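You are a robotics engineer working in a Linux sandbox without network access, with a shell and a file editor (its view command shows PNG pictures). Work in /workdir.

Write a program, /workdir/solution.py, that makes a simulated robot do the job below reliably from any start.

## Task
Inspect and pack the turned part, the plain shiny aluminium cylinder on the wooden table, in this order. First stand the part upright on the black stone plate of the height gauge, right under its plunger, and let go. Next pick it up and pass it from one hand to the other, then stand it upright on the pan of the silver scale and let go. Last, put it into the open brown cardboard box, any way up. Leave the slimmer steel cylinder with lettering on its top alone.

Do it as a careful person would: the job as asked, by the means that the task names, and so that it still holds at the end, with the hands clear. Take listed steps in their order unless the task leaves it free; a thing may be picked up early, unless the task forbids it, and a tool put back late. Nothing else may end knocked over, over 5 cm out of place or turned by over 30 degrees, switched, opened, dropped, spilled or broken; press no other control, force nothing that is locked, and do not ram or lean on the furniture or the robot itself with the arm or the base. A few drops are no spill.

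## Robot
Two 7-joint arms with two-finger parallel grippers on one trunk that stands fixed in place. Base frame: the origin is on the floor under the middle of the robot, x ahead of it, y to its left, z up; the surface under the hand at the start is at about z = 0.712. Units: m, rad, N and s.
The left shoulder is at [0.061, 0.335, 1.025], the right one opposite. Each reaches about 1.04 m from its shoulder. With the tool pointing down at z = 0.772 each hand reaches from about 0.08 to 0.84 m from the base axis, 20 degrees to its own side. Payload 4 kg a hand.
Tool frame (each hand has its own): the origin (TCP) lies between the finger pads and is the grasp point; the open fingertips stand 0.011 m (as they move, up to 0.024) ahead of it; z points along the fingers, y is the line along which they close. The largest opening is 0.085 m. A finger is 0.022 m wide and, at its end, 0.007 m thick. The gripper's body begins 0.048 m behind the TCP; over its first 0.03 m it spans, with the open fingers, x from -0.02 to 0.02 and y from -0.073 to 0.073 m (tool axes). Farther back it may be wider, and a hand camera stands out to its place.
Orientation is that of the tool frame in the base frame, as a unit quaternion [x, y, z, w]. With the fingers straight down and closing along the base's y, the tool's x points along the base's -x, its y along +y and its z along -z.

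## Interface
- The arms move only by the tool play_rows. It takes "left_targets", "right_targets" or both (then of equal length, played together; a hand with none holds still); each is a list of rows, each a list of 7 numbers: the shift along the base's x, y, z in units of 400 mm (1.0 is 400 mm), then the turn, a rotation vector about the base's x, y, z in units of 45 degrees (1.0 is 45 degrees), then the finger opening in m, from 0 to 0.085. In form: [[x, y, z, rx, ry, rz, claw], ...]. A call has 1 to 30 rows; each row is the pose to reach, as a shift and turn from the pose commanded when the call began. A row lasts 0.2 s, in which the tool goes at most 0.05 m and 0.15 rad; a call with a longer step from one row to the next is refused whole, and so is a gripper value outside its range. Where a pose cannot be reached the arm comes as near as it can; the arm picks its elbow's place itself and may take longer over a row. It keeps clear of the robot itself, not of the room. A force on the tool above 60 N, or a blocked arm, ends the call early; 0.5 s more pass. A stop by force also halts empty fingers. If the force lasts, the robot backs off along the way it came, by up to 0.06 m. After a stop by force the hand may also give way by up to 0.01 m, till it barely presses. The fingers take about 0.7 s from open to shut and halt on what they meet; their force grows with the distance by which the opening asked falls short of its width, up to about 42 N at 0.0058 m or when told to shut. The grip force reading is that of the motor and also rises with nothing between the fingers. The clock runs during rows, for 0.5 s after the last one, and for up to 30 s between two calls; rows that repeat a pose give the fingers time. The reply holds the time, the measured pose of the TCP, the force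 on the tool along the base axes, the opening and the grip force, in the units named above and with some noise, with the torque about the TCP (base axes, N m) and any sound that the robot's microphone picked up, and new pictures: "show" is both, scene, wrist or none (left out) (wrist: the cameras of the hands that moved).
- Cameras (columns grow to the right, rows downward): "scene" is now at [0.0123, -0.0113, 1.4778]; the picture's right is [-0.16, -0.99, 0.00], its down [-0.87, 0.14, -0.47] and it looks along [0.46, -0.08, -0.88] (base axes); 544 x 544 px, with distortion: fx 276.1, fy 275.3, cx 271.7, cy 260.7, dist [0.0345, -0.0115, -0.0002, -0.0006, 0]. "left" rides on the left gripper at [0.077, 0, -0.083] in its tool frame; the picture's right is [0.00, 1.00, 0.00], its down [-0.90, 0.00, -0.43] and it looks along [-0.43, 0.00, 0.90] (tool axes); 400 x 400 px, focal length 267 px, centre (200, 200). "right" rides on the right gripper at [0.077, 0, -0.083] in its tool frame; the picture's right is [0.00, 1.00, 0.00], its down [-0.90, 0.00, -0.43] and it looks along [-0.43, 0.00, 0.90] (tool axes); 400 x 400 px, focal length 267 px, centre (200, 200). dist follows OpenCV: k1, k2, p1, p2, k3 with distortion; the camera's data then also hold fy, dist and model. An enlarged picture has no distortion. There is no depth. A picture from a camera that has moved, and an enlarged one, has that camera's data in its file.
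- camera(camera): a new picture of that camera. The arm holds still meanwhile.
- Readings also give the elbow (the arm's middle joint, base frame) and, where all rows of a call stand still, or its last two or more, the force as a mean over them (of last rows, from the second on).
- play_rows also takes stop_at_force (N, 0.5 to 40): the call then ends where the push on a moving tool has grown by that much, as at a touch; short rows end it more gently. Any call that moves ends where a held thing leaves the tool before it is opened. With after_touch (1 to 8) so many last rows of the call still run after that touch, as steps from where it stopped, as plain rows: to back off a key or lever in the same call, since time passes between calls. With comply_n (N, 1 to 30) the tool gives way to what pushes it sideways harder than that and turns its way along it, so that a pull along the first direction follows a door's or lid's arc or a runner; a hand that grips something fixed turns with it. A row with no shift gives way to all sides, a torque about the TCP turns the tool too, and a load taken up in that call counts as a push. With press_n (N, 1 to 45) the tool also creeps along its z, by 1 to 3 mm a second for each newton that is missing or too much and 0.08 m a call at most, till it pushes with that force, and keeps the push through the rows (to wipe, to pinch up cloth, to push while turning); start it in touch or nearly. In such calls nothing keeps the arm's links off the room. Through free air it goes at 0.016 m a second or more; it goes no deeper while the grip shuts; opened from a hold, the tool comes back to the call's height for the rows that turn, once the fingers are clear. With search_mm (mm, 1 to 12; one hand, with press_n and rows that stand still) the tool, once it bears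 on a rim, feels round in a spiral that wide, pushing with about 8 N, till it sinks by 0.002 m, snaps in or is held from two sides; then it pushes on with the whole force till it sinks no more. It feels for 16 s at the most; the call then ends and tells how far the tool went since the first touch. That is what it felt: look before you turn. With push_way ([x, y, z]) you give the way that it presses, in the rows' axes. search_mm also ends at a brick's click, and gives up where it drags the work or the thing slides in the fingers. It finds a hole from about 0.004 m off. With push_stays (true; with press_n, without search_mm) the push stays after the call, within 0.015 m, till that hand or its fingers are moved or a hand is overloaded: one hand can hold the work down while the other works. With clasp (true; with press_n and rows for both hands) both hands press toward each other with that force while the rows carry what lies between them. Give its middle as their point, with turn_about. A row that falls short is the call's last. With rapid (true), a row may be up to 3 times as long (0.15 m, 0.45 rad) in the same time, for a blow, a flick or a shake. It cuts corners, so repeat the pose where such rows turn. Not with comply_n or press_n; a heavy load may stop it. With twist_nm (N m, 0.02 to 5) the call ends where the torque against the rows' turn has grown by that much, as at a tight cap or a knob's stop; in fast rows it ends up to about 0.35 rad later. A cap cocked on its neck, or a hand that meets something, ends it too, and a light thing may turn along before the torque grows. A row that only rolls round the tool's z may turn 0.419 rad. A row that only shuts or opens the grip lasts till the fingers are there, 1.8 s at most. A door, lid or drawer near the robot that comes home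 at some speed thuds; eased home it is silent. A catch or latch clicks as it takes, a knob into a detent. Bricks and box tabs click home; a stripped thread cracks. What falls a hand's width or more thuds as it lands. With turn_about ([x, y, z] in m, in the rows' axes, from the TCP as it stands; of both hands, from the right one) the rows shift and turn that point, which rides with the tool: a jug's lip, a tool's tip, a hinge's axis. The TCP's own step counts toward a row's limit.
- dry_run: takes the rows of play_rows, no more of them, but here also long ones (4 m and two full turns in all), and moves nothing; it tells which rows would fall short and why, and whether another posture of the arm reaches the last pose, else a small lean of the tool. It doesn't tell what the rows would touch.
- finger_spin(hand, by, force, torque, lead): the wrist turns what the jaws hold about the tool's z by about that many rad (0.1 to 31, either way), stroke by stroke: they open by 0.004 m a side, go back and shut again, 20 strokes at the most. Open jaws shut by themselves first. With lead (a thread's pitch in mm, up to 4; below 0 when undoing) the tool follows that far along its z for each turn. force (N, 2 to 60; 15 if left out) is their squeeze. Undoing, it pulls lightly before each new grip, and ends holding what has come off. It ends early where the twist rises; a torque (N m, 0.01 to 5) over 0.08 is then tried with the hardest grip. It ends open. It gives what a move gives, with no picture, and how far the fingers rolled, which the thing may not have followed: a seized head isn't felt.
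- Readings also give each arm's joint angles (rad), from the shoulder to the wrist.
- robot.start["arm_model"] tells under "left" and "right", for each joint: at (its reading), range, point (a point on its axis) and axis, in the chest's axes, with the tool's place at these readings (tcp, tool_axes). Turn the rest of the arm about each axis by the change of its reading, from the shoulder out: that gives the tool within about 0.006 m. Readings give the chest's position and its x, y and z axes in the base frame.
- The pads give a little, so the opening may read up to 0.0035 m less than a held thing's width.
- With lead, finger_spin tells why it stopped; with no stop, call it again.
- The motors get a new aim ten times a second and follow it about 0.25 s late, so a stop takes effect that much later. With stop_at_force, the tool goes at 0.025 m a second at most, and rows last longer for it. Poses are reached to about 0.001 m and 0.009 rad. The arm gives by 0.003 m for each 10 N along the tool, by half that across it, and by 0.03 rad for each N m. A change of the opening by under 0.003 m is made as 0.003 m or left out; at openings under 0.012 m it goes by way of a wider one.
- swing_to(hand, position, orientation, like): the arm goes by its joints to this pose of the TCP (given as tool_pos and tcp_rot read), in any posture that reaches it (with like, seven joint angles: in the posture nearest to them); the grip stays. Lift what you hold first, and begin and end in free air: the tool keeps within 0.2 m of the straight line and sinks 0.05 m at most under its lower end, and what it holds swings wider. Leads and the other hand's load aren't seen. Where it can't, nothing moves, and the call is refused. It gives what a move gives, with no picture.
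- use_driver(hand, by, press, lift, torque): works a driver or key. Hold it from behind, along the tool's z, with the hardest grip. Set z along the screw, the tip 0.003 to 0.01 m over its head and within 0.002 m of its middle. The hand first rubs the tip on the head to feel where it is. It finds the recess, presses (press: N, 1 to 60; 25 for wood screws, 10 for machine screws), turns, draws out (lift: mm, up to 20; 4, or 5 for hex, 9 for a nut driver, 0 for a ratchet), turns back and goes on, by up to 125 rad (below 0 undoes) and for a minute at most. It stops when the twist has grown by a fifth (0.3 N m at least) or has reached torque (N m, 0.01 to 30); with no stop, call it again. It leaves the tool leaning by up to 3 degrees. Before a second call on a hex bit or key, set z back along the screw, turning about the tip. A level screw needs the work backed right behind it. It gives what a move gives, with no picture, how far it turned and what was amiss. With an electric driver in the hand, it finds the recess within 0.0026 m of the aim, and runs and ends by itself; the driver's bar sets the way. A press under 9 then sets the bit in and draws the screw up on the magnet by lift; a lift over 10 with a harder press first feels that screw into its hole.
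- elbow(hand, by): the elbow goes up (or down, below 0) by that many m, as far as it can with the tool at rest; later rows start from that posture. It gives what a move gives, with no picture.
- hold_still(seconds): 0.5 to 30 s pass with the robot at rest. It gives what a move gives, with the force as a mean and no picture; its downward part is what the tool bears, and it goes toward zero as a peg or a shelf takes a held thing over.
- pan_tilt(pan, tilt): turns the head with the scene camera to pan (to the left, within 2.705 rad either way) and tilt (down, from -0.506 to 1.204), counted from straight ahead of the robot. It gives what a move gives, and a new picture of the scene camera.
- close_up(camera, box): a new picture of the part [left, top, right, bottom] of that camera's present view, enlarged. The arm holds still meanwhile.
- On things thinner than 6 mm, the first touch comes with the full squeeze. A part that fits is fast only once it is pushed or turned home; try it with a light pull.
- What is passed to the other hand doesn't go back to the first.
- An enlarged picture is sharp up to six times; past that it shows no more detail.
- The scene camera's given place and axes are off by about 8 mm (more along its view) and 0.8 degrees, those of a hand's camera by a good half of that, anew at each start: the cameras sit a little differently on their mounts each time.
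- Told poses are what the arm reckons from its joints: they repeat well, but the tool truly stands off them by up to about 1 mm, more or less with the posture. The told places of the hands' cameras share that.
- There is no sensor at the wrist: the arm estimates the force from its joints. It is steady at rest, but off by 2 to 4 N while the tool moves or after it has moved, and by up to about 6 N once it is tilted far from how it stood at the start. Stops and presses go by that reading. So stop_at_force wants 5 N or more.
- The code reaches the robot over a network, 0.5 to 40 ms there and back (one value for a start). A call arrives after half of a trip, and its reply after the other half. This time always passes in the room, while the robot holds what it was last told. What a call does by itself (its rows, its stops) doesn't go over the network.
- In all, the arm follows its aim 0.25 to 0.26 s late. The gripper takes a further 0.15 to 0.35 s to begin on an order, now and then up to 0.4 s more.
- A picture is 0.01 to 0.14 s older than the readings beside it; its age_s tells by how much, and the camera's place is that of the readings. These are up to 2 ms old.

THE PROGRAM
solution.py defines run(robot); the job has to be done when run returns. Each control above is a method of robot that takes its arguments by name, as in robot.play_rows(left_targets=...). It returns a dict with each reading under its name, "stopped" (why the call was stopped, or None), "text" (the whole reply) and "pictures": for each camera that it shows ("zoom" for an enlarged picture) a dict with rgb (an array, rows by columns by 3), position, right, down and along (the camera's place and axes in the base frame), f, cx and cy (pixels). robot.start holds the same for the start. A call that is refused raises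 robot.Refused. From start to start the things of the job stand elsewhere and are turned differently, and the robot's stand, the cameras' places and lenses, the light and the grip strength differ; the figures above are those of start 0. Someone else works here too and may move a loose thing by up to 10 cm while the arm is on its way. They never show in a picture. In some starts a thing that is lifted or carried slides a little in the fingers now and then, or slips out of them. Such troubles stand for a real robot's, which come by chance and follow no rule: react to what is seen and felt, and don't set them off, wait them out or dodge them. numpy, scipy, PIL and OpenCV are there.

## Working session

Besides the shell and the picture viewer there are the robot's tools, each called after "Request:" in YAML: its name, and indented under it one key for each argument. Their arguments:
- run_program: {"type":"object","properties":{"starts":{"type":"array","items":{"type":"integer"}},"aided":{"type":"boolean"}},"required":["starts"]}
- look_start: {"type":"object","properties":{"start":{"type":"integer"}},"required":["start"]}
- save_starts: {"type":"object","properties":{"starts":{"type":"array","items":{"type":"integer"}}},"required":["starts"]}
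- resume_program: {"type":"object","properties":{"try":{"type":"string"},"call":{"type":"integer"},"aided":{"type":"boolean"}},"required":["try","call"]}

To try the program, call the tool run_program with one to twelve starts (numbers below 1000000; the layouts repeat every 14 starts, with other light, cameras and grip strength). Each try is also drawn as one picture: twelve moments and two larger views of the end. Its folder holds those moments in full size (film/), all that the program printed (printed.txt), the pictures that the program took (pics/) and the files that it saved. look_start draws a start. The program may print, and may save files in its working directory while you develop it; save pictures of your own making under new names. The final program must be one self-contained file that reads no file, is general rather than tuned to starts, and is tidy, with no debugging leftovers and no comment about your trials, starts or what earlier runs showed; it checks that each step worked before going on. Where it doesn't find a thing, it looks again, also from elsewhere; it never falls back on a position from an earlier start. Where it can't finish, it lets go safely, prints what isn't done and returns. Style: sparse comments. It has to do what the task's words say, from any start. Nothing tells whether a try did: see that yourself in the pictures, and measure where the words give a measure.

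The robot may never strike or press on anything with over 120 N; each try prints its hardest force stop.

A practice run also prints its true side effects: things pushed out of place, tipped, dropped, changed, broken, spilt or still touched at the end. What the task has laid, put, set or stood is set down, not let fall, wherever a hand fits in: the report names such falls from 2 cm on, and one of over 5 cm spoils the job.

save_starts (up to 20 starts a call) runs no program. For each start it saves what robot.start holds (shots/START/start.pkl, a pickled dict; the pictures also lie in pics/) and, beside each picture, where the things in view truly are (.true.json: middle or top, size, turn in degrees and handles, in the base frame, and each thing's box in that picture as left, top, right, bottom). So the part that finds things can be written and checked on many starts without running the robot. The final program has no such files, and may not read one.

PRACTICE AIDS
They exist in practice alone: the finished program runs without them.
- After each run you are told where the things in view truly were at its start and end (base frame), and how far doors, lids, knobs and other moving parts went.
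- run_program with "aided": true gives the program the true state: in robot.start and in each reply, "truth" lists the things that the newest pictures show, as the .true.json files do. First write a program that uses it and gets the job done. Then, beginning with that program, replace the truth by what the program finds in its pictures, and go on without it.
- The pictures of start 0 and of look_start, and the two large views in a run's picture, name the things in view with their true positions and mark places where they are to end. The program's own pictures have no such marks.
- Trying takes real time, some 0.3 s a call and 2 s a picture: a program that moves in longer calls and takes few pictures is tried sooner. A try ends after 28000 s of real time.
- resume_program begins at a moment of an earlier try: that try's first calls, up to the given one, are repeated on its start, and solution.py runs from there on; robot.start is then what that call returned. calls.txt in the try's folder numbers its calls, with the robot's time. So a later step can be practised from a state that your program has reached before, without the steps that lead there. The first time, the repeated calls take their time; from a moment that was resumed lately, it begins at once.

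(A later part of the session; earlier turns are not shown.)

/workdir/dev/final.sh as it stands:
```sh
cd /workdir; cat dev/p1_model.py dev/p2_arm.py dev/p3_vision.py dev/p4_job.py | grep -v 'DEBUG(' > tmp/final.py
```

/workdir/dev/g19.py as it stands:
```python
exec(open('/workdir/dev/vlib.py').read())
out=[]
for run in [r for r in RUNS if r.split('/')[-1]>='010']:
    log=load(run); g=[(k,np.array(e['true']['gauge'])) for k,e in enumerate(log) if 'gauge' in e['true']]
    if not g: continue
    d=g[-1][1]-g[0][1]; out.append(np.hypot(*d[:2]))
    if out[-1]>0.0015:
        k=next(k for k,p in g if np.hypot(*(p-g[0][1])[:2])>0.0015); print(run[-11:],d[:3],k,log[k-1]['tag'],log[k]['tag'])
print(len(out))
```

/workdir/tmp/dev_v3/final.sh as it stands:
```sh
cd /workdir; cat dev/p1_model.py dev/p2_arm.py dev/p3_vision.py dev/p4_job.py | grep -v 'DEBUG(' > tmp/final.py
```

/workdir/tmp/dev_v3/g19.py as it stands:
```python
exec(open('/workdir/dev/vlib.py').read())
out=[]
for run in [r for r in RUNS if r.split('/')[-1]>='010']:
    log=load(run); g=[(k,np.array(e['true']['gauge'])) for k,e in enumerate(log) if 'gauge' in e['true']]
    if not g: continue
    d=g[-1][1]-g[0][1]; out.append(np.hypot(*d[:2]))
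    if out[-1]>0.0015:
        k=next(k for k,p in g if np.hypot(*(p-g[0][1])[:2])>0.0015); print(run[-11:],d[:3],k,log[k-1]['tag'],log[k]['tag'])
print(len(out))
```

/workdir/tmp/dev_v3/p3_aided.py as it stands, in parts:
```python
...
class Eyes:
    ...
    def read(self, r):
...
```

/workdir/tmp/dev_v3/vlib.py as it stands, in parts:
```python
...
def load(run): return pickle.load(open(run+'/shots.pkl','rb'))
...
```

```bash
cd /workdir; cat runs/034_*/log.txt | grep -c '^SWT'; cat runs/034_*/log.txt | grep '^SWT' | awk '{print $6}' | sort -n | awk '{a[NR]=$1} END{print a[1],a[int(NR*.1)],a[int(NR/2)],a[int(NR*.9)],a[int(NR*.99)],a[NR]}'; grep -h refused runs/034_*/log.txt | cut -c1-250; grep -h '^SWT' runs/034_*/log.txt | awk '$6>0.8 || $4>1.15'; grep -h '^swing' runs/034_*/log.txt | awk '$4>0.25'; python3 dev/g19.py; grep -v -e '^SWT' -e '^swing' runs/034_start120/log.txt | grep -n -B3 -A1 TROUBLE | cut -c1-220
```

```text
493
-0.30 -0.02 0.08 0.66 23.30 23.73
SWT 26.60 dq 1.00 extra 23.04 None
SWT 26.40 dq 0.99 extra 22.89 None
SWT 4.30 dq 0.95 extra 0.91 None
SWT 27.00 dq 0.95 extra 23.60 None
SWT 26.30 dq 0.69 extra 23.66 None
SWT 4.20 dq 0.94 extra 0.84 None
SWT 26.40 dq 0.97 extra 22.93 None
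SWT 24.50 dq 0.99 extra 20.99 None
SWT 3.90 dq 0.82 extra 0.88 None
SWT 26.10 dq 0.69 extra 23.46 None
SWT 26.60 dq 0.98 extra 23.11 None
SWT 3.90 dq 0.83 extra 0.85 None
SWT 27.10 dq 1.00 extra 23.54 None
SWT 24.80 dq 1.01 extra 21.21 None
SWT 5.00 dq 0.70 extra 2.34 None
SWT 25.50 dq 0.61 extra 23.09 None
SWT 23.50 dq 0.62 extra 21.07 None
SWT 23.60 dq 0.62 extra 21.17 None
SWT 23.20 dq 0.61 extra 20.80 None
SWT 23.80 dq 0.62 extra 21.37 None
SWT 22.90 dq 0.61 extra 20.50 None
SWT 25.60 dq 0.68 extra 22.98 None
SWT 4.50 dq 0.90 extra 1.26 None
SWT 27.10 dq 0.94 extra 23.73 None
SWT 5.60 dq 0.89 extra 2.37 None
SWT 25.60 dq 0.58 extra 23.30 None
SWT 22.90 dq 0.57 extra 20.63 None
/014_start0 [-0.002   0.011  -0.0698] 40 measure_hold overview
122
26-hold left 0.62 [-0.0001 -0.0001 -0.0002] at [ 0.7362 -0.0238  0.7259] t 89.1
27-pic 13 measure_hold left true part [0.754  0.038  0.6632 0.712 ] (0,)
28-hold left 0.66 [ 0.0066 -0.0039 -0.0204] at [0.7473 0.0424 0.7329] t 91.2
29:TROUBLE the part has slid in the left hand 91.2 62.3
30-pic 14 measure_hold left true part [0.754  0.038  0.6632 0.712 ] (0,)
--
101-meeting [0.72  0.03  0.787] [-90.  52.  30.] [-0.0087  1.0638 -0.5073  0.7257 -0.2168  1.2587 -1.7387]
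102-pic 45 measure_hold left true part [0.772 0.221 0.576 0.752] (0,)
103-hold left 0.62 [-0.001   0.0004 -0.0199] at [0.772  0.2206 0.772 ] t 236.3
104:TROUBLE the part has slid in the left hand 236.3 234.9
105-pic 46 measure_hold left true part [0.772 0.221 0.576 0.752] (0,)
--
139-pic 62 measure_hold left true part [ 0.739   0.101  -0.0349  0.77  ] (0,)
140-hold left 0.67 [-0.0006 -0.0001  0.    ] at [0.7394 0.1014 0.7698] t 341.9
141-STOPPED stopped in row 3 (left hand): the held thing left the tool; the commanded pose is now the measured one 0.0536
142:TROUBLE the part slipped out of the left hand 343.5 338.4
143-pic 63 overview scene true part [ 0.719   0.043  -0.3491  0.712 ] (0,)
--
164-grip 0.0647 36.9
165-pic 74 measure_hold left true part [ 0.719  0.042 -0.384  0.712] (0,)
166-hold left 0.67 [-0.0014 -0.002  -0.0622] at [0.7186 0.0434 0.772 ] t 435.4
167:TROUBLE the part has slid in the left hand 435.4 411.5
168-STOPPED stopped in row 1 (left hand): the held thing left the tool; the commanded pose is now the measured one 0.0853
--
190-grip 0.0647 37.5
191-pic 86 measure_hold left true part [ 0.718   0.043  -0.4189  0.712 ] (0,)
192-hold left 0.67 [-0.0007 -0.0004 -0.0621] at [0.7182 0.0433 0.7718] t 513.2
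193:TROUBLE the part has slid in the left hand 513.2 490.7
194-STOPPED stopped in row 1 (left hand): the held thing left the tool; the commanded pose is now the measured one 0.0853
```

View /workdir/runs/034_start120/film.png

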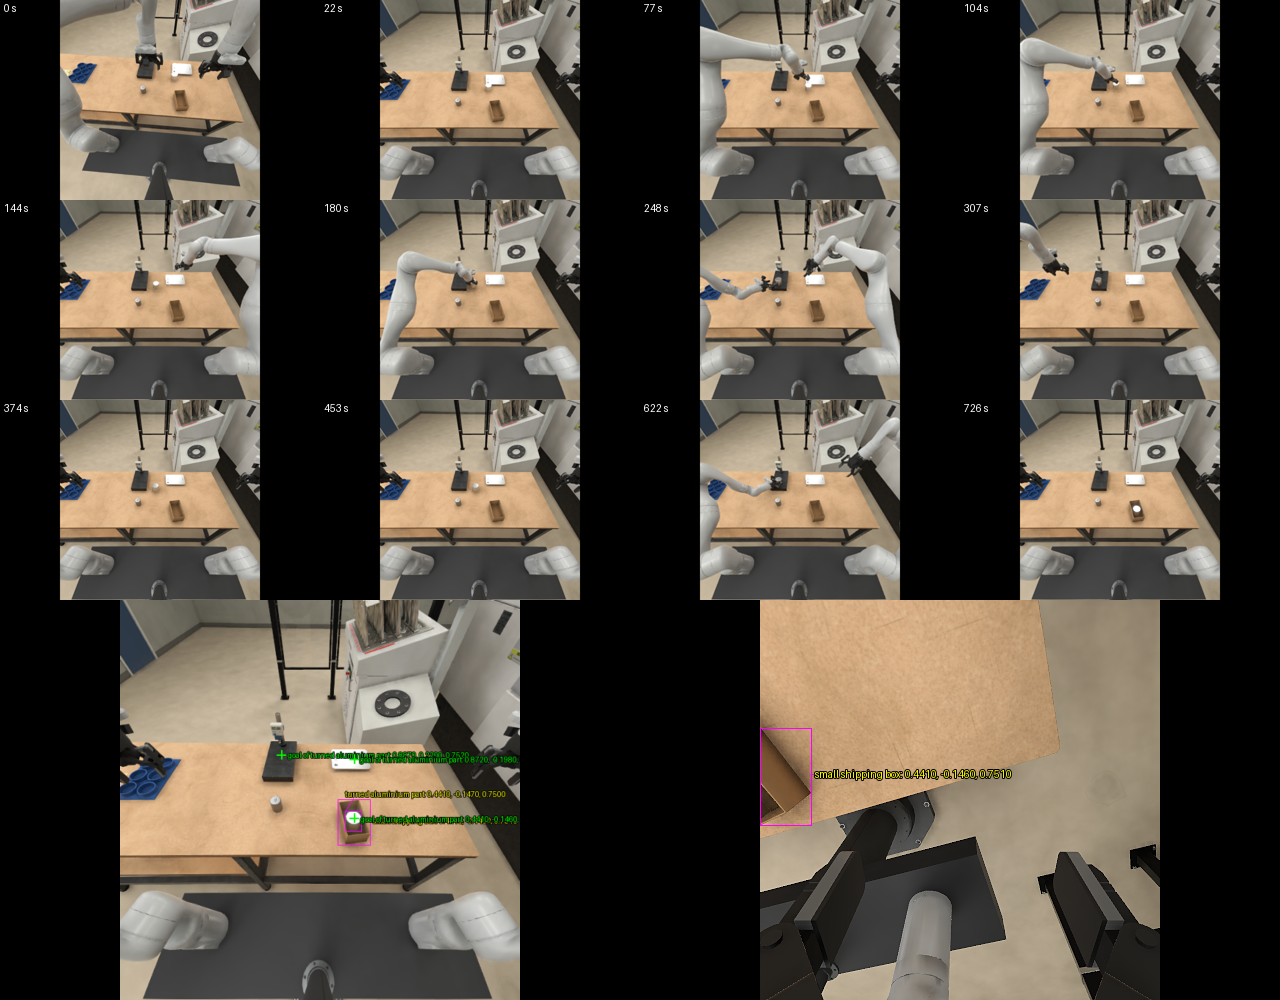

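```bash
cd /workdir; grep -v -e '^SWT' -e '^swing' runs/034_start120/log.txt | sed -n 141,225p | cut -c1-200; cat dev/l4.py; sed -n 175,306p dev/p3_vision.py
```

```text
STOPPED stopped in row 3 (left hand): the held thing left the tool; the commanded pose is now the measured one 0.0536
TROUBLE the part slipped out of the left hand 343.5 338.4
pic 63 overview scene true part [ 0.719   0.043  -0.3491  0.712 ] (0,)
pic 64 overview scene true part [ 0.719   0.043  -0.3491  0.712 ] (0,)
pic 65 overview scene true part [ 0.719   0.043  -0.3491  0.712 ] (0,)
survey part [(np.float64(0.74), array([0.7285, 0.0465, 0.    , 0.712 ])), (0.55, array([0.7207, 0.029 , 0.    , 0.712 ]))]
pic 66 inspect right true part [ 0.719   0.043  -0.3491  0.712 ] (0,)
measure box 0.62 [ 0.44   -0.147   0.1462  0.712 ]
pic 67 inspect right true part [ 0.719   0.043  -0.3491  0.712 ] (0,)
measure scale 0.69 [ 0.87   -0.1787  0.0081  0.712 ]
pic 68 inspect left true part [ 0.719   0.043  -0.3491  0.712 ] (0,)
measure gauge 0.69 [0.8519 0.22   0.     0.712 ]
pic 69 inspect left true part [ 0.719   0.043  -0.3491  0.712 ] (0,)
measure master 0.72 [0.5315 0.202  0.     0.712 ]
pic 70 inspect left true part [ 0.719   0.043  -0.3491  0.712 ] (0,)
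measure part 0.73 [0.72  0.045 0.    0.712]
top grip left [ 75.     -23.7708] True 0.02 [ 0.1542  0.9056 -0.5666  1.1101  0.5452  0.9938 -0.3082]
pic 71 take left true part [ 0.719   0.043  -0.3491  0.712 ] (0,)
measure part 0.6 [0.7195 0.042  0.     0.712 ]
pic 72 take left true part [ 0.719   0.043  -0.3491  0.712 ] (0,)
measure part 0.59 [0.7187 0.0425 0.     0.712 ]
pic 73 take left true part [ 0.719   0.043  -0.3491  0.712 ] (0,)
measure part 0.55 [0.719  0.0434 0.     0.712 ]
grip 0.0647 36.9
pic 74 measure_hold left true part [ 0.719  0.042 -0.384  0.712] (0,)
hold left 0.67 [-0.0014 -0.002  -0.0622] at [0.7186 0.0434 0.772 ] t 435.4
TROUBLE the part has slid in the left hand 435.4 411.5
STOPPED stopped in row 1 (left hand): the held thing left the tool; the commanded pose is now the measured one 0.0853
pic 75 overview scene true part [ 0.719  0.042 -0.384  0.712] (0,)
pic 76 overview scene true part [ 0.719  0.042 -0.384  0.712] (0,)
pic 77 overview scene true part [ 0.719  0.042 -0.384  0.712] (0,)
survey part [(np.float64(0.72), array([0.7275, 0.046 , 0.    , 0.712 ])), (0.55, array([0.7178, 0.0414, 0.    , 0.712 ]))]
pic 78 inspect right true part [ 0.719  0.042 -0.384  0.712] (0,)
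measure box 0.62 [ 0.44   -0.1465  0.1462  0.712 ]
pic 79 inspect right true part [ 0.719  0.042 -0.384  0.712] (0,)
measure scale 0.63 [ 0.87   -0.1788  0.      0.712 ]
pic 80 inspect left true part [ 0.719  0.042 -0.384  0.712] (0,)
measure gauge 0.67 [0.8519 0.22   0.     0.712 ]
pic 81 inspect left true part [ 0.719  0.042 -0.384  0.712] (0,)
measure master 0.76 [0.5325 0.2025 0.     0.712 ]
pic 82 inspect left true part [ 0.719  0.042 -0.384  0.712] (0,)
measure part 0.75 [0.7185 0.043  0.     0.712 ]
top grip left [ 75.     -23.9645] True 0.02 [ 0.1568  0.9044 -0.5672  1.113   0.5457  0.9925 -0.3092]
pic 83 take left true part [ 0.719  0.042 -0.384  0.712] (0,)
measure part 0.6 [0.718 0.041 0.    0.712]
pic 84 take left true part [ 0.719  0.042 -0.384  0.712] (0,)
measure part 0.63 [0.718 0.042 0.    0.712]
pic 85 take left true part [ 0.719  0.042 -0.384  0.712] (0,)
measure part 0.61 [0.7185 0.0427 0.     0.712 ]
grip 0.0647 37.5
pic 86 measure_hold left true part [ 0.718   0.043  -0.4189  0.712 ] (0,)
hold left 0.67 [-0.0007 -0.0004 -0.0621] at [0.7182 0.0433 0.7718] t 513.2
TROUBLE the part has slid in the left hand 513.2 490.7
STOPPED stopped in row 1 (left hand): the held thing left the tool; the commanded pose is now the measured one 0.0853
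pic 87 overview scene true part [ 0.718   0.043  -0.4189  0.712 ] (0,)
pic 88 overview scene true part [ 0.718   0.043  -0.4189  0.712 ] (0,)
pic 89 overview scene true part [ 0.718   0.043  -0.4189  0.712 ] (0,)
survey part [(np.float64(0.69), array([0.7265, 0.0465, 0.    , 0.712 ])), (0.55, array([0.7176, 0.0421, 0.    , 0.712 ]))]
pic 90 inspect right true part [ 0.718   0.043  -0.4189  0.712 ] (0,)
measure box 0.63 [ 0.44   -0.1465  0.1462  0.712 ]
pic 91 inspect right true part [ 0.718   0.043  -0.4189  0.712 ] (0,)
measure scale 0.66 [ 0.8694 -0.18    0.      0.712 ]
pic 92 inspect left true part [ 0.718   0.043  -0.4189  0.712 ] (0,)
measure gauge 0.68 [0.8525 0.2181 0.     0.712 ]
pic 93 inspect left true part [ 0.718   0.043  -0.4189  0.712 ] (0,)
measure master 0.74 [0.532  0.2015 0.     0.712 ]
pic 94 inspect left true part [ 0.718   0.043  -0.4189  0.712 ] (0,)
measure part 0.74 [0.7175 0.0435 0.     0.712 ]
top grip left [ 75.     -23.9604] True 0.02 [ 0.155   0.9021 -0.5683  1.1185  0.5467  0.9901 -0.3112]
pic 95 take left true part [ 0.718   0.043  -0.4189  0.712 ] (0,)
measure part 0.62 [0.7175 0.044  0.     0.712 ]
pic 96 take left true part [ 0.718   0.043  -0.4189  0.712 ] (0,)
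measure part 0.57 [0.7177 0.0432 0.     0.712 ]
pic 97 take left true part [ 0.718   0.043  -0.4189  0.712 ] (0,)
measure part 0.59 [0.7171 0.0429 0.     0.712 ]
grip 0.0647 37.8
pic 98 measure_hold left true part [ 0.718   0.043  -0.4189  0.77  ] (0,)
hold left 0.59 [0.0006 0.0001 0.0004] at [0.7173 0.0432 0.7695] t 590.3
pic 99 measure_hold left true part [ 0.732   0.086  -0.4363  0.77  ] (0,)
hold left 0.56 [-0.0009  0.0005  0.0002] at [0.7315 0.0859 0.7705] t 592.1
pic 100 measure_hold left true part [ 0.76    0.175  -0.4887  0.769 ] (0,)
hold left 0.65 [ 0.0009 -0.0004 -0.0004] at [0.7589 0.1751 0.77  ] t 593.6
pic 101 measure_hold left true part [ 0.772   0.217  -0.5061  0.769 ] (0,)
hold left 0.67 [-0.0004  0.0004  0.0004] at [0.7719 0.2171 0.7696] t 594.6
pic 102 measure_hold left true part [ 0.774   0.219  -0.5061  0.752 ] (0,)
exec(open('/workdir/dev/vlib.py').read())
ims=[]
for spec in sys.argv[2:]:
    s,ks=spec.split(':'); log=load('/workdir/runs/%s_start%s'%(sys.argv[1],s))
    for k in ks.split(','):
        im=cv2.resize(log[int(k)]['pic']['rgb'][...,::-1],(400,400)).copy(); cv2.putText(im,s+':'+k,(5,20),0,0.7,(255,0,0),2); ims.append(im)
sheet(ims,5)
        while len(best) < count and scores.max() > -1:
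            best.append(places[scores.argmax()])
            scores[(np.abs(places - best[-1]) <= 2.5 * steps).all(1)] = -1
        best = np.array(best)
        moves = np.array(list(product(*[(0, -step, step) if step else (0,) for step in steps])))
        while blur > 0.5:
            moves, blur = moves / 2, blur / 2
            for _ in range(6):
                near = best[:, None] + moves
                scores = self.match(name, near.reshape(-1, 4), max(blur, 1.0)).reshape(len(best), -1)
                best = near[np.arange(len(best)), scores.argmax(1)]
                if not scores.argmax(1).any():
                    break
        return sorted(zip(scores.max(1), (Place(*place) for place in best)), reverse=True)


def mount_error(picture, pose):
    """How far a hand's camera sits from its told place, in tool axes, judged by where the open pads show."""
    in_tool = {way: picture[way] @ pose.R for way in ("right", "down", "along")}
    view = View({**picture, **in_tool, "position": (picture["position"] - pose.p) @ pose.R})
    steps = (0.0015, 0.0015, 0.01, 0.002)
    score, pads = view.search("pads", grid((0, 0, 0, 0), (0.018, 0.018, 0, 0.02), steps), steps)[0]
    return score, -pads.p


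class Eyes:
    """Keeps the places of the things up to date."""

    STEPS = {"gauge": (0.01, 0.01, 0.1, 0), "scale": (0.01, 0.01, 0.13, 0), "box": (0.008, 0.008, 0.13, 0),
             "master": (0.004, 0.004, 0, 0), "part": (0.004, 0.004, 0, 0), "lying": (0.006, 0.006, 0.2, 0)}

    def __init__(self, robot):
        self.robot, self.things, self.ruled_out = robot, {}, deque(maxlen=3)
        self.mounts = dict.fromkeys(("left", "right"), (0.0, np.zeros(3)))

    def overview(self):
        """Enlarged views of the table from the head."""
        picture = self.robot.pan_tilt(pan=0.0, tilt=0.9)["pictures"]["scene"]
        middle, f = np.tile([picture["cx"], picture["cy"]], 2), picture["f"]
        boxes = [np.clip(middle + f * np.array([u - 0.43, -0.45, u + 0.43, 0.41]), 0, len(picture["rgb"]) - 1)
                 for u in (-0.4, 0, 0.4)]
        replies = (self.robot.close_up(camera="scene", box=box.astype(int).tolist()) for box in boxes)
        return [View(reply["pictures"]["zoom"]) for reply in replies]

    def view(self, arm):
        picture = self.robot.camera(camera=arm.hand)["pictures"][arm.hand]
        if arm.opening > OPEN - 0.001 and self.mounts[arm.hand][0] < 0.8:
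            self.mounts[arm.hand] = max(self.mounts[arm.hand], mount_error(picture, arm.pose), key=lambda fit: fit[0])
        return View(picture, arm.pose.R @ self.mounts[arm.hand][1])

    def best(self, views, name, places):
        """The best match for a thing among some places, and its place."""
        if name in PART_NAMES:
            places[:, 3] = ground(self.things, feet_of(places))
        found = [fit for view in views for fit in view.search(name, places, self.STEPS[name])]
        return max(found, default=(0, None))

    def survey(self, views):
        """Find roughly where everything stands."""
        last = [self.things[name] for name in PART_NAMES if name in self.things]
        self.things.clear()
        for name, turn in (("gauge", 1.0), ("scale", 1.6), ("box", 1.6), ("master", 0)):
            places = self.open_places(name, turn)
            score, place = self.best(views, name, places[distance(feet_of(places), self.things) > 0.015])
            if score < 0.35:
                raise Trouble("the %s is not in sight" % name)
            self.things[name] = place
        found = []
        for name, turn in zip(PART_NAMES, (0, 1.6)):
            places = self.open_places(name, turn)
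            feet = feet_of(places)
            likely = (beyond(self.things, feet) < 0.2) & (level_gap(feet, self.things["master"].p) > 0.04)
            found += [self.best(views, name, places[likely])] + [(0.55, place) for place in last]
            score, place = max(found, key=lambda f: f[0])
            DEBUG("survey", name, [(round(f[0], 2), np.array(f[1])) for f in found])
            if score >= 0.5:
                break
        if score < 0.3:
            raise Trouble("the part is not in sight")
        self.things["part"] = place

    def open_places(self, name, turn):
        places = grid(Place(0.62, 0), (0.44, 0.66, turn, 0), self.STEPS[name])
        for other, place in self.ruled_out:
            if other == name or {other, name} == set(PART_NAMES):
                places = places[level_gap(feet_of(places), place.p) > 0.03]
        return places

    def measure(self, view, name, least=0.3):
        """Find a thing near its last place in a close view. Returns its place, or None."""
        turn = {"gauge": 0.3, "scale": 0.4, "box": 0.5, "lying": 1.6}.get(name, 0)
        score, place = self.best([view], name, grid(self.things[name], (0.13, 0.13, turn, 0), self.STEPS[name]))
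        DEBUG("measure", name, round(score, 2), np.array(place))
        if score < least:
            return None
        self.things[name] = place
        return place

    def measure_toppled(self, view):
        """Find the part lying near its last place. Its ends look alike; the top is the one that points away."""
        self.things["lying"] = last = self.things.pop("part")
        lying = self.measure(view, "lying", 0.38)
        if not lying:
            self.things["part"] = self.things.pop("lying")
        elif lying.local(last.p)[0] > 0.02:
            self.things["lying"] = lying._replace(yaw=lying.yaw + np.pi)
        return lying

    def turn_scale(self, view):
        """Tell the scale's ends apart by its green display."""
        scale = self.things["scale"]
        x, y = np.meshgrid(np.linspace(-0.03, 0.03, 13), np.linspace(0.075, 0.095, 5))
        if view.greenness(scale.at(x, y, SCALE[2])) < view.greenness(scale.at(x, -y, SCALE[2])):
            self.things["scale"] = scale._replace(yaw=scale.yaw + np.pi)

    def has_moved(self, view, name):
        """Whether a thing that the hand partly hides clearly stands elsewhere now."""
        here, _ = self.best([view], name, np.array([self.things[name]]))
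        score, _ = self.best([view], name, grid(self.things[name], (0.12, 0.12, 0.4, 0), self.STEPS[name]))
        DEBUG("has moved", name, round(here, 2), round(score, 2))
        return score > max(0.3, here + 0.1)

    def measure_hold(self, arm):
        """Find how the part sits in the fingers. Returns whether it is there, and upright."""
        x, y, z = arm.foot
        steps = (0.002, 0.002, 0, 0.003)
        found = self.view(arm).search("whole", grid((x, y, 0, z - 0.018), (0.008, 0.008, 0, 0.03), steps), steps)
        score, place = max(found, default=(0, None))
        DEBUG("hold", arm.hand, round(score, 2), place.p - arm.foot, "at", arm.foot, "t", arm.reading["time"])
        if score > 0.28:
            arm.hold = arm.pose.R.T @ (place.p - arm.pose.p)
        return score > 0.28
```

```bash
cd /workdir; python3 dev/l4.py 034 120:73,74,85,86,97,98,12,13,44,45; grep -n "def sheet" -A8 dev/vlib.py; python3 - <<'E'
exec(open('/workdir/dev/vlib.py').read())
log=load('/workdir/runs/034_start120')
for k in (73,74,85,86,97,98): print(k,log[k]['pose'][0],log[k]['opening'],log[k]['t'],[ (t['centre'],t.get('foot_top_z')) for t in log[k]['truth'] if t['name'].startswith('turned')])
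E
grep -n -E " (43[0-9]|44[0-9])\.[0-9] s" runs/034_start120/calls.txt
```

```text
13:def sheet(ims,cols,out='/workdir/tmp/a.png'):
14-    ims=list(ims)
15-    while len(ims)%cols: ims.append(np.zeros_like(ims[0]))
16-    cv2.imwrite(out,np.vstack([np.hstack(ims[i:i+cols]) for i in range(0,len(ims),cols)]))
17-def mounts(run,log):
18-    out={}
19-    for hand in ('left','right'):
20-        es=[e for e in log[:9] if e['cam']==hand and e['opening']>0.084]
21-        out[hand]=max((mount_error(e['pic'],Pose(*e['pose'])) for e in es),key=lambda r:r[0])[1]
73 [0.7177 0.0425 0.7543] 0.0853 432.0 [([0.719, 0.043, 0.746], [0.712, 0.78])]
74 [0.7181 0.0427 0.8141] 0.0635 435.4 [([0.719, 0.042, 0.746], [0.712, 0.78])]
85 [0.7183 0.0426 0.7551] 0.0853 510.3 [([0.719, 0.042, 0.746], [0.712, 0.78])]
86 [0.718  0.0431 0.8152] 0.0632 513.2 [([0.718, 0.043, 0.746], [0.712, 0.78])]
97 [0.7175 0.0438 0.7535] 0.0853 587.3 [([0.718, 0.043, 0.746], [0.712, 0.78])]
98 [0.7178 0.0438 0.8121] 0.0647 590.3 [([0.718, 0.043, 0.804], [0.77, 0.838])]
251:251 432.0 s play_rows
252:252 432.0 s camera
253:253 434.3 s play_rows
254:254 435.4 s play_rows
255:255 435.4 s camera
256:256 436.0 s play_rows
257:257 437.1 s play_rows
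258:258 438.2 s play_rows
259:259 440.3 s play_rows
260:260 444.4 s play_rows
261:261 445.9 s play_rows
262:262 448.5 s swing_to
```

View /workdir/tmp/a.png

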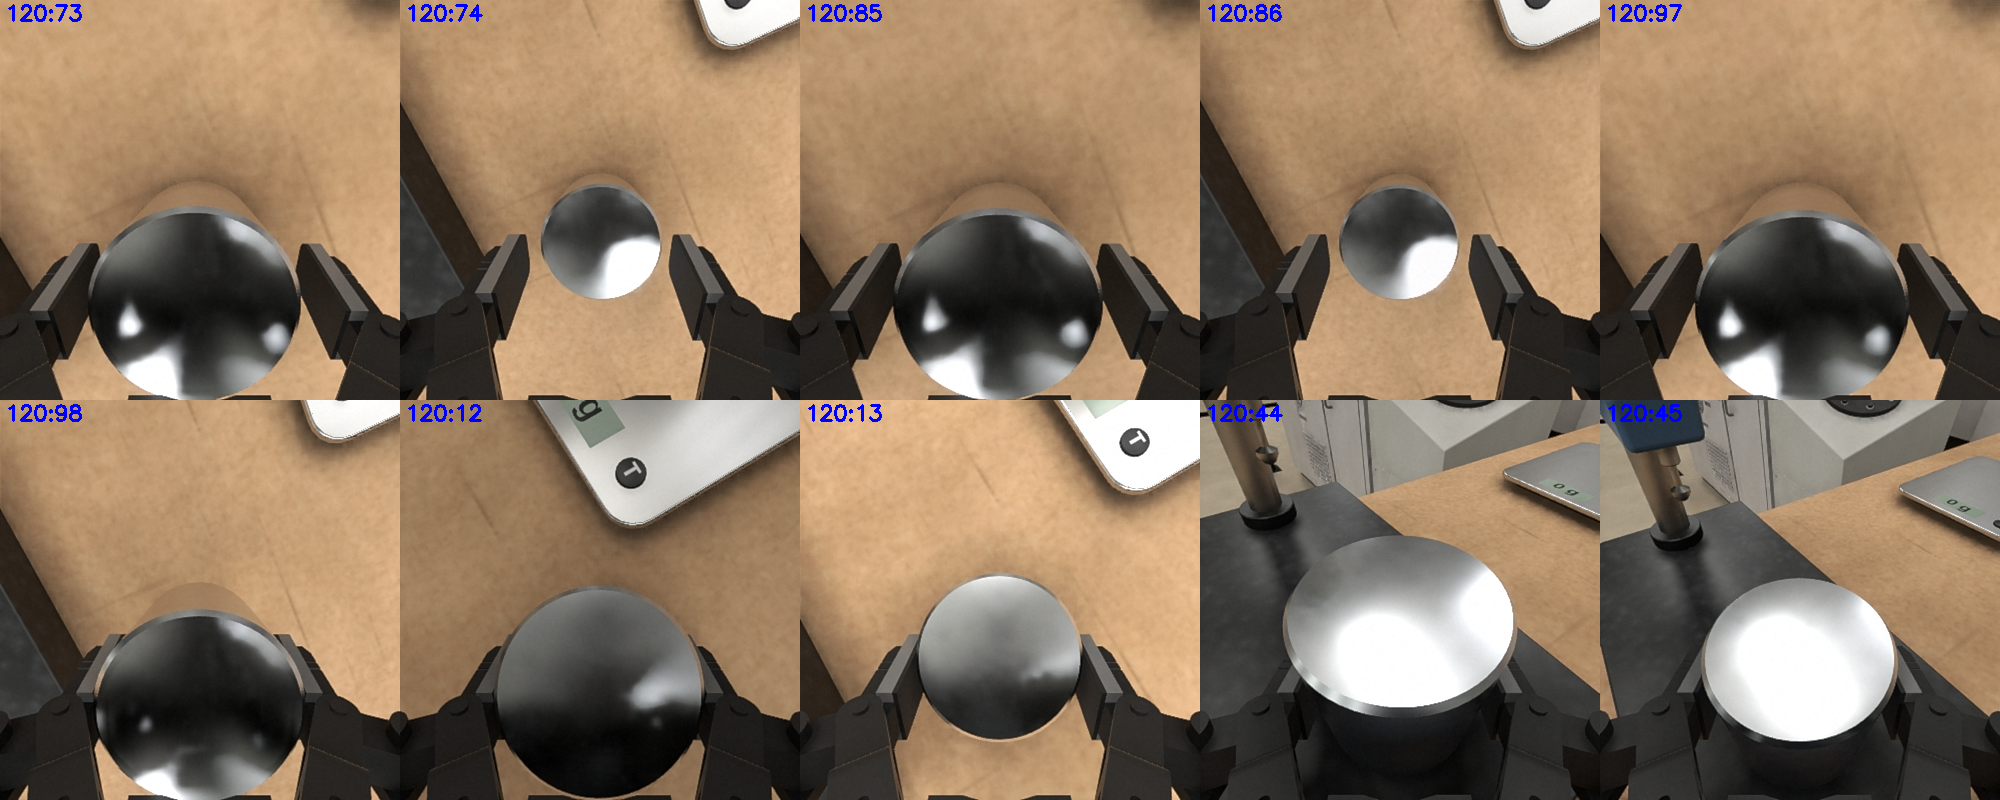

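```bash
cd /workdir; sh dev/final.sh; cp tmp/final.py tmp/final_v2.py; cp tmp/final.py solution.py; python3 -m py_compile solution.py && echo ok; awk 'length>120' solution.py; grep -n -i -e debug -e truth -e 'open(' -e pickle solution.py; python3 -m pyflakes solution.py 2>&1 | head; diff tmp/final_v1.py solution.py
```

```text
ok
python3.13: No module named pyflakes
27a28
> SWING_STAGE = 1.0
374,376c375,377
<     def swings(self, start, goal, posture, things):
<         """Free swings between the ways up from two poses, each as its first pose, last pose and last posture."""
<         pairs = product(self.ways_up(start, self.joints, things), self.ways_up(goal, posture, things))
---
>     def swings(self, goal, posture, things):
>         """Free swings between the ways up from here and from the goal, each as its first pose and last posture."""
>         pairs = product(self.ways_up(self.pose, self.joints, things), self.ways_up(goal, posture, things))
378c379
<         for margin, ((_, out, first), (_, end, last)) in product((0.05, 0.025), pairs):
---
>         for margin, ((_, out, first), (_, _, last)) in product((0.05, 0.025), pairs):
382c383,400
<                 yield out, end, last
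---
>                 yield out, last
> 
>     def assume(self, posture):
>         pose = self.chain.forward(posture)[0]
>         self.reading = self.robot.swing_to(hand=self.hand, position=pose.p.tolist(), like=posture.tolist(),
>                                            orientation=Rotation.from_matrix(pose.R).as_quat().tolist())
>         if self.reading["stopped"]:
>             raise Trouble("the %s arm was stopped: %s" % (self.hand, self.reading["stopped"]))
> 
>     def swing(self, out, posture):
>         """Go out into free air, then by the joints, in stages too short for the arm to pick a route of its own."""
>         if np.linalg.norm(out.p - self.pose.p) > 0.001:
>             self.move(out)
>         stages = int(np.abs(posture - self.joints).max() / SWING_STAGE) + 1
>         for stage in np.linspace(self.joints, posture, stages + 1)[1:-1]:
>             with suppress(self.robot.Refused):
>                 self.assume(stage)
>         self.assume(posture)
393,403c411,418
<         for out, end, like in islice(self.swings(start, goal, posture, things), 4):
<             if out is not start:
<                 self.move(out)
<             try:
<                 self.reading = self.robot.swing_to(hand=self.hand, position=end.p.tolist(), like=like.tolist(),
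<                                                    orientation=Rotation.from_matrix(end.R).as_quat().tolist())
<             except self.robot.Refused:
<                 self.move(start)
<                 continue
<             self.move(goal)
<             return
---
>         for refusals in range(4):
>             way = next(islice(self.swings(goal, posture, things), refusals, None), None)
>             if way is None:
>                 break
>             with suppress(self.robot.Refused):
>                 self.swing(*way)
>                 self.move(goal)
>                 return
```

Request:
run_program:
  starts: [201,202,203,204,205,206,207,208,209,210,211,212]

```text
start 201: the program ran to its end; ended at 368 s after 230 calls; force stops 0; side effects: none; picture: runs/035_start201/film.png
truly, at the start (base frame, m): turned aluminium part middle [0.555, 0.156, 0.746], turned 138.0 degrees; measuring spot top [0.855, 0.374, 0.752], turned 180.0 degrees; bench scale pan top [0.84, -0.044, 0.73], turned 180.0 degrees; small shipping box middle [0.446, -0.223, 0.751], turned -128.0 degrees; steel setting master middle [0.5, 0.354, 0.746], turned 180.0 degrees; zero button middle [0.842, 0.386, 0.89], slid to -0.0 (shut 0.0, open 0.004); gauge plunger middle [0.86, 0.374, 0.831], slid to -0.0 (shut 0.0, open 0.01)
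truly, at the end (base frame, m): turned aluminium part middle [0.446, -0.223, 0.75], turned 4.0 degrees; measuring spot top [0.855, 0.374, 0.752], turned 180.0 degrees; bench scale pan top [0.84, -0.044, 0.73], turned 180.0 degrees; small shipping box middle [0.446, -0.223, 0.751], turned -128.0 degrees; steel setting master middle [0.5, 0.354, 0.746], turned 180.0 degrees
truly, parts that move: zero button slides from 0 (shut) to 4 (open) mm: -0 at the start, -0 to -0 on the way, -0 at the end; gauge plunger slides from 0 (shut) to 10 (open) mm: -0 at the start, -0 to 0.8 on the way, -0 at the end; bench scale tare button slides from 0 (shut) to 2 (open) mm: -0 at the start, -0 to -0 on the way, -0 at the end
Trouble: the part has slid in the right hand
Done.

start 202: the program ran to its end; ended at 277 s after 180 calls; force stops 0; side effects: none; picture: runs/035_start202/film.png
truly, at the start (base frame, m): turned aluminium part middle [0.562, 0.087, 0.746], turned -179.0 degrees; measuring spot top [0.705, 0.288, 0.752], turned -180.0 degrees; bench scale pan top [0.69, -0.13, 0.73], turned 180.0 degrees; small shipping box middle [0.398, -0.386, 0.751], turned -76.0 degrees; height gauge middle [0.67, 0.288, 0.832], turned -180.0 degrees; steel setting master middle [0.35, 0.268, 0.746], turned 180.0 degrees; bench scale tare button middle [0.635, -0.026, 0.731], slid to -0.0 (shut 0.0, open 0.002); bench scale middle [0.69, -0.112, 0.721], turned 180.0 degrees
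truly, at the end (base frame, m): turned aluminium part middle [0.4, -0.388, 0.75], turned 62.0 degrees; measuring spot top [0.705, 0.288, 0.752], turned -180.0 degrees; bench scale pan top [0.69, -0.13, 0.73], turned 180.0 degrees; small shipping box middle [0.398, -0.386, 0.751], turned -76.0 degrees; steel setting master middle [0.35, 0.268, 0.746], turned 180.0 degrees
truly, parts that move: bench scale tare button slides from 0 (shut) to 2 (open) mm: -0 at the start, -0 to -0 on the way, -0 at the end; zero button slides from 0 (shut) to 4 (open) mm: -0 at the start, -0 to -0 on the way, -0 at the end; gauge plunger slides from 0 (shut) to 10 (open) mm: -0 at the start, -0 to 0.8 on the way, -0 at the end
Done.

start 203: the program ran to its end; ended at 255 s after 170 calls; force stops 0; side effects: none; picture: runs/035_start203/film.png
truly, at the start (base frame, m): turned aluminium part middle [0.497, -0.051, 0.746], turned -179.0 degrees; measuring spot top [0.724, 0.12, 0.752], turned -180.0 degrees; bench scale pan top [0.709, -0.298, 0.73], turned 180.0 degrees; small shipping box middle [0.383, -0.327, 0.751], turned 91.0 degrees; zero button middle [0.711, 0.132, 0.89], slid to -0.0 (shut 0.0, open 0.004); steel setting master middle [0.369, 0.1, 0.746], turned 180.0 degrees; gauge plunger middle [0.729, 0.12, 0.831], slid to -0.0 (shut 0.0, open 0.01); height gauge middle [0.689, 0.12, 0.832], turned -180.0 degrees; bench scale middle [0.709, -0.28, 0.721], turned 180.0 degrees
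truly, at the end (base frame, m): turned aluminium part middle [0.382, -0.327, 0.75], turned 67.0 degrees; measuring spot top [0.724, 0.12, 0.752], turned -180.0 degrees; bench scale pan top [0.709, -0.298, 0.73], turned -180.0 degrees; small shipping box middle [0.383, -0.327, 0.751], turned 91.0 degrees
truly, parts that move: zero button slides from 0 (shut) to 4 (open) mm: -0 at the start, -0 to -0 on the way, -0 at the end; gauge plunger slides from 0 (shut) to 10 (open) mm: -0 at the start, -0 to 0.8 on the way, -0 at the end; bench scale tare button slides from 0 (shut) to 2 (open) mm: -0 at the start, -0 to -0 on the way, -0 at the end
Done.

start 204: the program ran to its end; ended at 437 s after 270 calls; force stops 0; side effects: none; picture: runs/035_start204/film.png
truly, at the start (base frame, m): turned aluminium part middle [0.726, -0.092, 0.746], turned -146.0 degrees; measuring spot top [0.887, 0.22, 0.752], turned 180.0 degrees; bench scale pan top [0.872, -0.198, 0.73], turned 180.0 degrees; small shipping box middle [0.441, -0.146, 0.751], turned -172.0 degrees; steel setting master middle [0.532, 0.2, 0.746], turned 180.0 degrees; gauge plunger middle [0.892, 0.22, 0.831], slid to -0.0 (shut 0.0, open 0.01); height gauge middle [0.852, 0.22, 0.832], turned 180.0 degrees
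truly, at the end (base frame, m): turned aluminium part middle [0.443, -0.146, 0.75], turned -165.0 degrees; measuring spot top [0.887, 0.22, 0.752], turned 180.0 degrees; bench scale pan top [0.872, -0.198, 0.73], turned 180.0 degrees; small shipping box middle [0.441, -0.146, 0.751], turned -172.0 degrees
truly, parts that move: gauge plunger slides from 0 (shut) to 10 (open) mm: -0 at the start, -0 to 0.8 on the way, -0 at the end; bench scale tare button slides from 0 (shut) to 2 (open) mm: -0 at the start, -0 to -0 on the way, -0 at the end; zero button slides from 0 (shut) to 4 (open) mm: -0 at the start, -0 to -0 on the way, -0 at the end
Trouble: the part slipped out of the left hand
Trouble: the part slipped out of the left hand
Done.

start 205: the program ran to its end; ended at 244 s after 172 calls; force stops 0; side effects: none; picture: runs/035_start205/film.png
truly, at the start (base frame, m): turned aluminium part middle [0.389, -0.009, 0.746], turned 121.0 degrees; measuring spot top [0.755, 0.098, 0.752], turned 180.0 degrees; bench scale pan top [0.74, -0.32, 0.73], turned 180.0 degrees; small shipping box middle [0.445, -0.276, 0.751], turned -63.0 degrees; steel setting master middle [0.4, 0.078, 0.746], turned 180.0 degrees; zero button middle [0.742, 0.11, 0.89], slid to -0.0 (shut 0.0, open 0.004); gauge plunger middle [0.76, 0.098, 0.831], slid to -0.0 (shut 0.0, open 0.01); height gauge middle [0.72, 0.098, 0.832], turned 180.0 degrees; bench scale tare button middle [0.685, -0.216, 0.731], slid to -0.0 (shut 0.0, open 0.002)
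truly, at the end (base frame, m): turned aluminium part middle [0.447, -0.277, 0.75], turned 24.0 degrees; measuring spot top [0.755, 0.098, 0.752], turned 180.0 degrees; bench scale pan top [0.74, -0.32, 0.73], turned 180.0 degrees; small shipping box middle [0.445, -0.276, 0.751], turned -63.0 degrees
truly, parts that move: zero button slides from 0 (shut) to 4 (open) mm: -0 at the start, -0 to -0 on the way, -0 at the end; gauge plunger slides from 0 (shut) to 10 (open) mm: -0 at the start, -0 to 0.8 on the way, -0 at the end; bench scale tare button slides from 0 (shut) to 2 (open) mm: -0 at the start, -0 to -0 on the way, -0 at the end
Done.

start 206: the program ran to its end; ended at 247 s after 171 calls; force stops 0; side effects: none; picture: runs/035_start206/film.png
truly, at the start (base frame, m): turned aluminium part middle [0.401, -0.086, 0.746], turned 76.0 degrees; measuring spot top [0.755, 0.115, 0.752], turned 180.0 degrees; bench scale pan top [0.74, -0.303, 0.73], turned 180.0 degrees; small shipping box middle [0.438, -0.324, 0.751], turned -59.0 degrees; steel setting master middle [0.4, 0.095, 0.746], turned 180.0 degrees; bench scale tare button middle [0.685, -0.199, 0.731], slid to -0.0 (shut 0.0, open 0.002); bench scale middle [0.74, -0.285, 0.721], turned 180.0 degrees; gauge plunger middle [0.76, 0.115, 0.831], slid to -0.0 (shut 0.0, open 0.01)
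truly, at the end (base frame, m): turned aluminium part middle [0.439, -0.324, 0.75], turned -18.0 degrees; measuring spot top [0.755, 0.115, 0.752], turned 180.0 degrees; bench scale pan top [0.74, -0.303, 0.73], turned 180.0 degrees; small shipping box middle [0.438, -0.324, 0.751], turned -59.0 degrees
truly, parts that move: bench scale tare button slides from 0 (shut) to 2 (open) mm: -0 at the start, -0 to -0 on the way, -0 at the end; gauge plunger slides from 0 (shut) to 10 (open) mm: -0 at the start, -0 to 0.8 on the way, -0 at the end; zero button slides from 0 (shut) to 4 (open) mm: -0 at the start, -0 to -0 on the way, -0 at the end
Done.

start 207: the program ran to its end; ended at 261 s after 168 calls; force stops 0; side effects: none; picture: runs/035_start207/film.png
truly, at the start (base frame, m): turned aluminium part middle [0.691, 0.118, 0.746], turned 179.0 degrees; measuring spot top [0.805, 0.252, 0.752], turned -180.0 degrees; bench scale pan top [0.79, -0.166, 0.73], turned 180.0 degrees; small shipping box middle [0.495, -0.216, 0.751], turned 173.0 degrees; steel setting master middle [0.45, 0.232, 0.746], turned 180.0 degrees; zero button middle [0.792, 0.264, 0.89], slid to -0.0 (shut 0.0, open 0.004); gauge plunger middle [0.81, 0.252, 0.831], slid to -0.0 (shut 0.0, open 0.01); height gauge middle [0.77, 0.252, 0.832], turned -180.0 degrees
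truly, at the end (base frame, m): turned aluminium part middle [0.498, -0.214, 0.75], turned 149.0 degrees; measuring spot top [0.805, 0.252, 0.752], turned -180.0 degrees; bench scale pan top [0.79, -0.166, 0.73], turned -180.0 degrees; small shipping box middle [0.495, -0.216, 0.751], turned 173.0 degrees; steel setting master middle [0.45, 0.232, 0.746], turned 180.0 degrees
truly, parts that move: zero button slides from 0 (shut) to 4 (open) mm: -0 at the start, -0 to -0 on the way, -0 at the end; gauge plunger slides from 0 (shut) to 10 (open) mm: -0 at the start, -0 to 1 on the way, -0 at the end; bench scale tare button slides from 0 (shut) to 2 (open) mm: -0 at the start, -0 to -0 on the way, -0 at the end
Done.

start 208: the program ran to its end; ended at 283 s after 182 calls; force stops 0; side effects: none; picture: runs/035_start208/film.png
truly, at the start (base frame, m): turned aluminium part middle [0.518, -0.075, 0.746], turned -73.0 degrees; measuring spot top [0.755, 0.214, 0.752], turned -180.0 degrees; bench scale pan top [0.74, -0.204, 0.73], turned 180.0 degrees; small shipping box middle [0.404, -0.358, 0.751], turned -160.0 degrees; steel setting master middle [0.4, 0.194, 0.746], turned 180.0 degrees
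truly, at the end (base frame, m): turned aluminium part middle [0.405, -0.358, 0.75], turned 113.0 degrees; measuring spot top [0.755, 0.214, 0.752], turned -180.0 degrees; bench scale pan top [0.74, -0.204, 0.73], turned 180.0 degrees; small shipping box middle [0.404, -0.358, 0.751], turned -160.0 degrees
truly, parts that move: gauge plunger slides from 0 (shut) to 10 (open) mm: -0 at the start, -0 to 0.8 on the way, -0 at the end; bench scale tare button slides from 0 (shut) to 2 (open) mm: -0 at the start, -0 to -0 on the way, -0 at the end; zero button slides from 0 (shut) to 4 (open) mm: -0 at the start, -0 to -0 on the way, -0 at the end
Done.

start 209: the program ran to its end; ended at 284 s after 182 calls; force stops 0; side effects: none; picture: runs/035_start209/film.png
truly, at the start (base frame, m): turned aluminium part middle [0.45, -0.044, 0.746], turned -140.0 degrees; measuring spot top [0.717, 0.22, 0.752], turned -180.0 degrees; bench scale pan top [0.702, -0.198, 0.73], turned 180.0 degrees; small shipping box middle [0.307, -0.445, 0.751], turned 82.0 degrees; steel setting master middle [0.362, 0.2, 0.746], turned 180.0 degrees; bench scale tare button middle [0.647, -0.094, 0.731], slid to -0.0 (shut 0.0, open 0.002); gauge plunger middle [0.722, 0.22, 0.831], slid to -0.0 (shut 0.0, open 0.01)
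truly, at the end (base frame, m): turned aluminium part middle [0.306, -0.449, 0.75], turned -79.0 degrees; measuring spot top [0.717, 0.22, 0.752], turned -180.0 degrees; bench scale pan top [0.702, -0.198, 0.73], turned -180.0 degrees; small shipping box middle [0.307, -0.445, 0.751], turned 81.0 degrees
truly, parts that move: bench scale tare button slides from 0 (shut) to 2 (open) mm: -0 at the start, -0 to -0 on the way, -0 at the end; gauge plunger slides from 0 (shut) to 10 (open) mm: -0 at the start, -0 to 0.8 on the way, -0 at the end; zero button slides from 0 (shut) to 4 (open) mm: -0 at the start, -0 to -0 on the way, -0 at the end
Done.

start 210: the program ran to its end; ended at 272 s after 178 calls; force stops 0; side effects: none; picture: runs/035_start210/film.png
truly, at the start (base frame, m): turned aluminium part middle [0.387, 0.115, 0.746], turned 160.0 degrees; measuring spot top [0.65, 0.32, 0.752], turned 180.0 degrees; bench scale pan top [0.635, -0.098, 0.73], turned 180.0 degrees; small shipping box middle [0.371, -0.329, 0.751], turned -114.0 degrees; steel setting master middle [0.295, 0.3, 0.746], turned 180.0 degrees; bench scale middle [0.635, -0.08, 0.721], turned 180.0 degrees; bench scale tare button middle [0.58, 0.006, 0.731], slid to -0.0 (shut 0.0, open 0.002); height gauge middle [0.615, 0.32, 0.832], turned 180.0 degrees
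truly, at the end (base frame, m): turned aluminium part middle [0.371, -0.329, 0.75], turned 28.0 degrees; measuring spot top [0.65, 0.32, 0.752], turned 180.0 degrees; bench scale pan top [0.635, -0.098, 0.73], turned 180.0 degrees; small shipping box middle [0.371, -0.329, 0.751], turned -114.0 degrees; steel setting master middle [0.295, 0.3, 0.746], turned 180.0 degrees; height gauge middle [0.615, 0.32, 0.832], turned 180.0 degrees
truly, parts that move: bench scale tare button slides from 0 (shut) to 2 (open) mm: -0 at the start, -0 to -0 on the way, -0 at the end; zero button slides from 0 (shut) to 4 (open) mm: -0 at the start, -0 to -0 on the way, -0 at the end; gauge plunger slides from 0 (shut) to 10 (open) mm: -0 at the start, -0 to 0.8 on the way, -0 at the end
Done.

start 211: the program ran to its end; ended at 282 s after 182 calls; force stops 0; side effects: none; picture: runs/035_start211/film.png
truly, at the start (base frame, m): turned aluminium part middle [0.603, -0.043, 0.746], turned -99.0 degrees; measuring spot top [0.755, 0.305, 0.752], turned 180.0 degrees; bench scale pan top [0.74, -0.113, 0.73], turned 180.0 degrees; small shipping box middle [0.402, -0.347, 0.751], turned -90.0 degrees; steel setting master middle [0.4, 0.285, 0.746], turned 180.0 degrees; gauge plunger middle [0.76, 0.305, 0.831], slid to -0.0 (shut 0.0, open 0.01); bench scale tare button middle [0.685, -0.009, 0.731], slid to -0.0 (shut 0.0, open 0.002)
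truly, at the end (base frame, m): turned aluminium part middle [0.401, -0.346, 0.75], turned -66.0 degrees; measuring spot top [0.755, 0.305, 0.752], turned 180.0 degrees; bench scale pan top [0.74, -0.113, 0.73], turned 180.0 degrees; small shipping box middle [0.402, -0.347, 0.751], turned -90.0 degrees; steel setting master middle [0.4, 0.285, 0.746], turned 180.0 degrees
truly, parts that move: gauge plunger slides from 0 (shut) to 10 (open) mm: -0 at the start, -0 to 0.8 on the way, -0 at the end; bench scale tare button slides from 0 (shut) to 2 (open) mm: -0 at the start, -0 to -0 on the way, -0 at the end; zero button slides from 0 (shut) to 4 (open) mm: -0 at the start, -0 to -0 on the way, -0 at the end
Done.

start 212: the program ran to its end; ended at 277 s after 171 calls; force stops 0; side effects: none; picture: runs/035_start212/film.png
truly, at the start (base frame, m): turned aluminium part middle [0.389, 0.088, 0.746], turned 89.0 degrees; measuring spot top [0.705, 0.206, 0.752], turned 180.0 degrees; bench scale pan top [0.69, -0.212, 0.73], turned 180.0 degrees; small shipping box middle [0.325, -0.085, 0.751], turned 141.0 degrees; zero button middle [0.692, 0.218, 0.89], slid to -0.0 (shut 0.0, open 0.004); steel setting master middle [0.35, 0.186, 0.746], turned 180.0 degrees; bench scale tare button middle [0.635, -0.108, 0.731], slid to -0.0 (shut 0.0, open 0.002); bench scale middle [0.69, -0.194, 0.721], turned 180.0 degrees; gauge plunger middle [0.71, 0.206, 0.831], slid to -0.0 (shut 0.0, open 0.01); height gauge middle [0.67, 0.206, 0.832], turned 180.0 degrees
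truly, at the end (base frame, m): turned aluminium part middle [0.324, -0.082, 0.75], turned 15.0 degrees; measuring spot top [0.705, 0.206, 0.752], turned 180.0 degrees; bench scale pan top [0.69, -0.212, 0.73], turned 180.0 degrees; small shipping box middle [0.325, -0.085, 0.751], turned 141.0 degrees
truly, parts that move: zero button slides from 0 (shut) to 4 (open) mm: -0 at the start, -0 to -0 on the way, -0 at the end; bench scale tare button slides from 0 (shut) to 2 (open) mm: -0 at the start, -0 to -0 on the way, -0 at the end; gauge plunger slides from 0 (shut) to 10 (open) mm: -0 at the start, -0 to 0.8 on the way, -0 at the end
Done.
```

```bash
cd /workdir; cat dev/l6.py; ls runs/035_start204 runs/035_start204/pics | head -40; grep -n -A1 hold_still runs/035_start204/calls.txt
```

```text
exec(open('/workdir/dev/p1_model.py').read())
T={'box':Place(0.4,0,0)}
for h in (0.049,0.054,0.058):
  for op in (0.085,):
    print(h,[round(clearance(between([backed(Grip(np.pi/2,True,h).pose(T['box'].at(x,0.008,0.004),np.pi/2),0.14),Grip(np.pi/2,True,h).pose(T['box'].at(x,0.008,0.004),np.pi/2)],0.005),T,op),4).item() for x in (0,0.005,0.01,0.015,0.02,0.025,0.03)])
runs/035_start204:
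calls.txt
film
film.png
pics
printed.txt
solution.py

runs/035_start204/pics:
000_left.json
000_left.png
000_right.json
000_right.png
000_scene.json
000_scene.png
012_scene.json
012_scene.png
013_zoom.json
013_zoom.png
014_zoom.json
014_zoom.png
015_zoom.json
015_zoom.png
020_right.json
020_right.png
025_right.json
025_right.png
028_right.json
028_right.png
037_left.json
037_left.png
040_left.json
040_left.png
045_left.json
045_left.png
047_left.json
047_left.png
050_left.json
050_left.png
053_left.json
172:172 310.7 s hold_still
173-173 310.8 s camera
--
222:222 369.5 s hold_still
223-223 369.5 s camera
```

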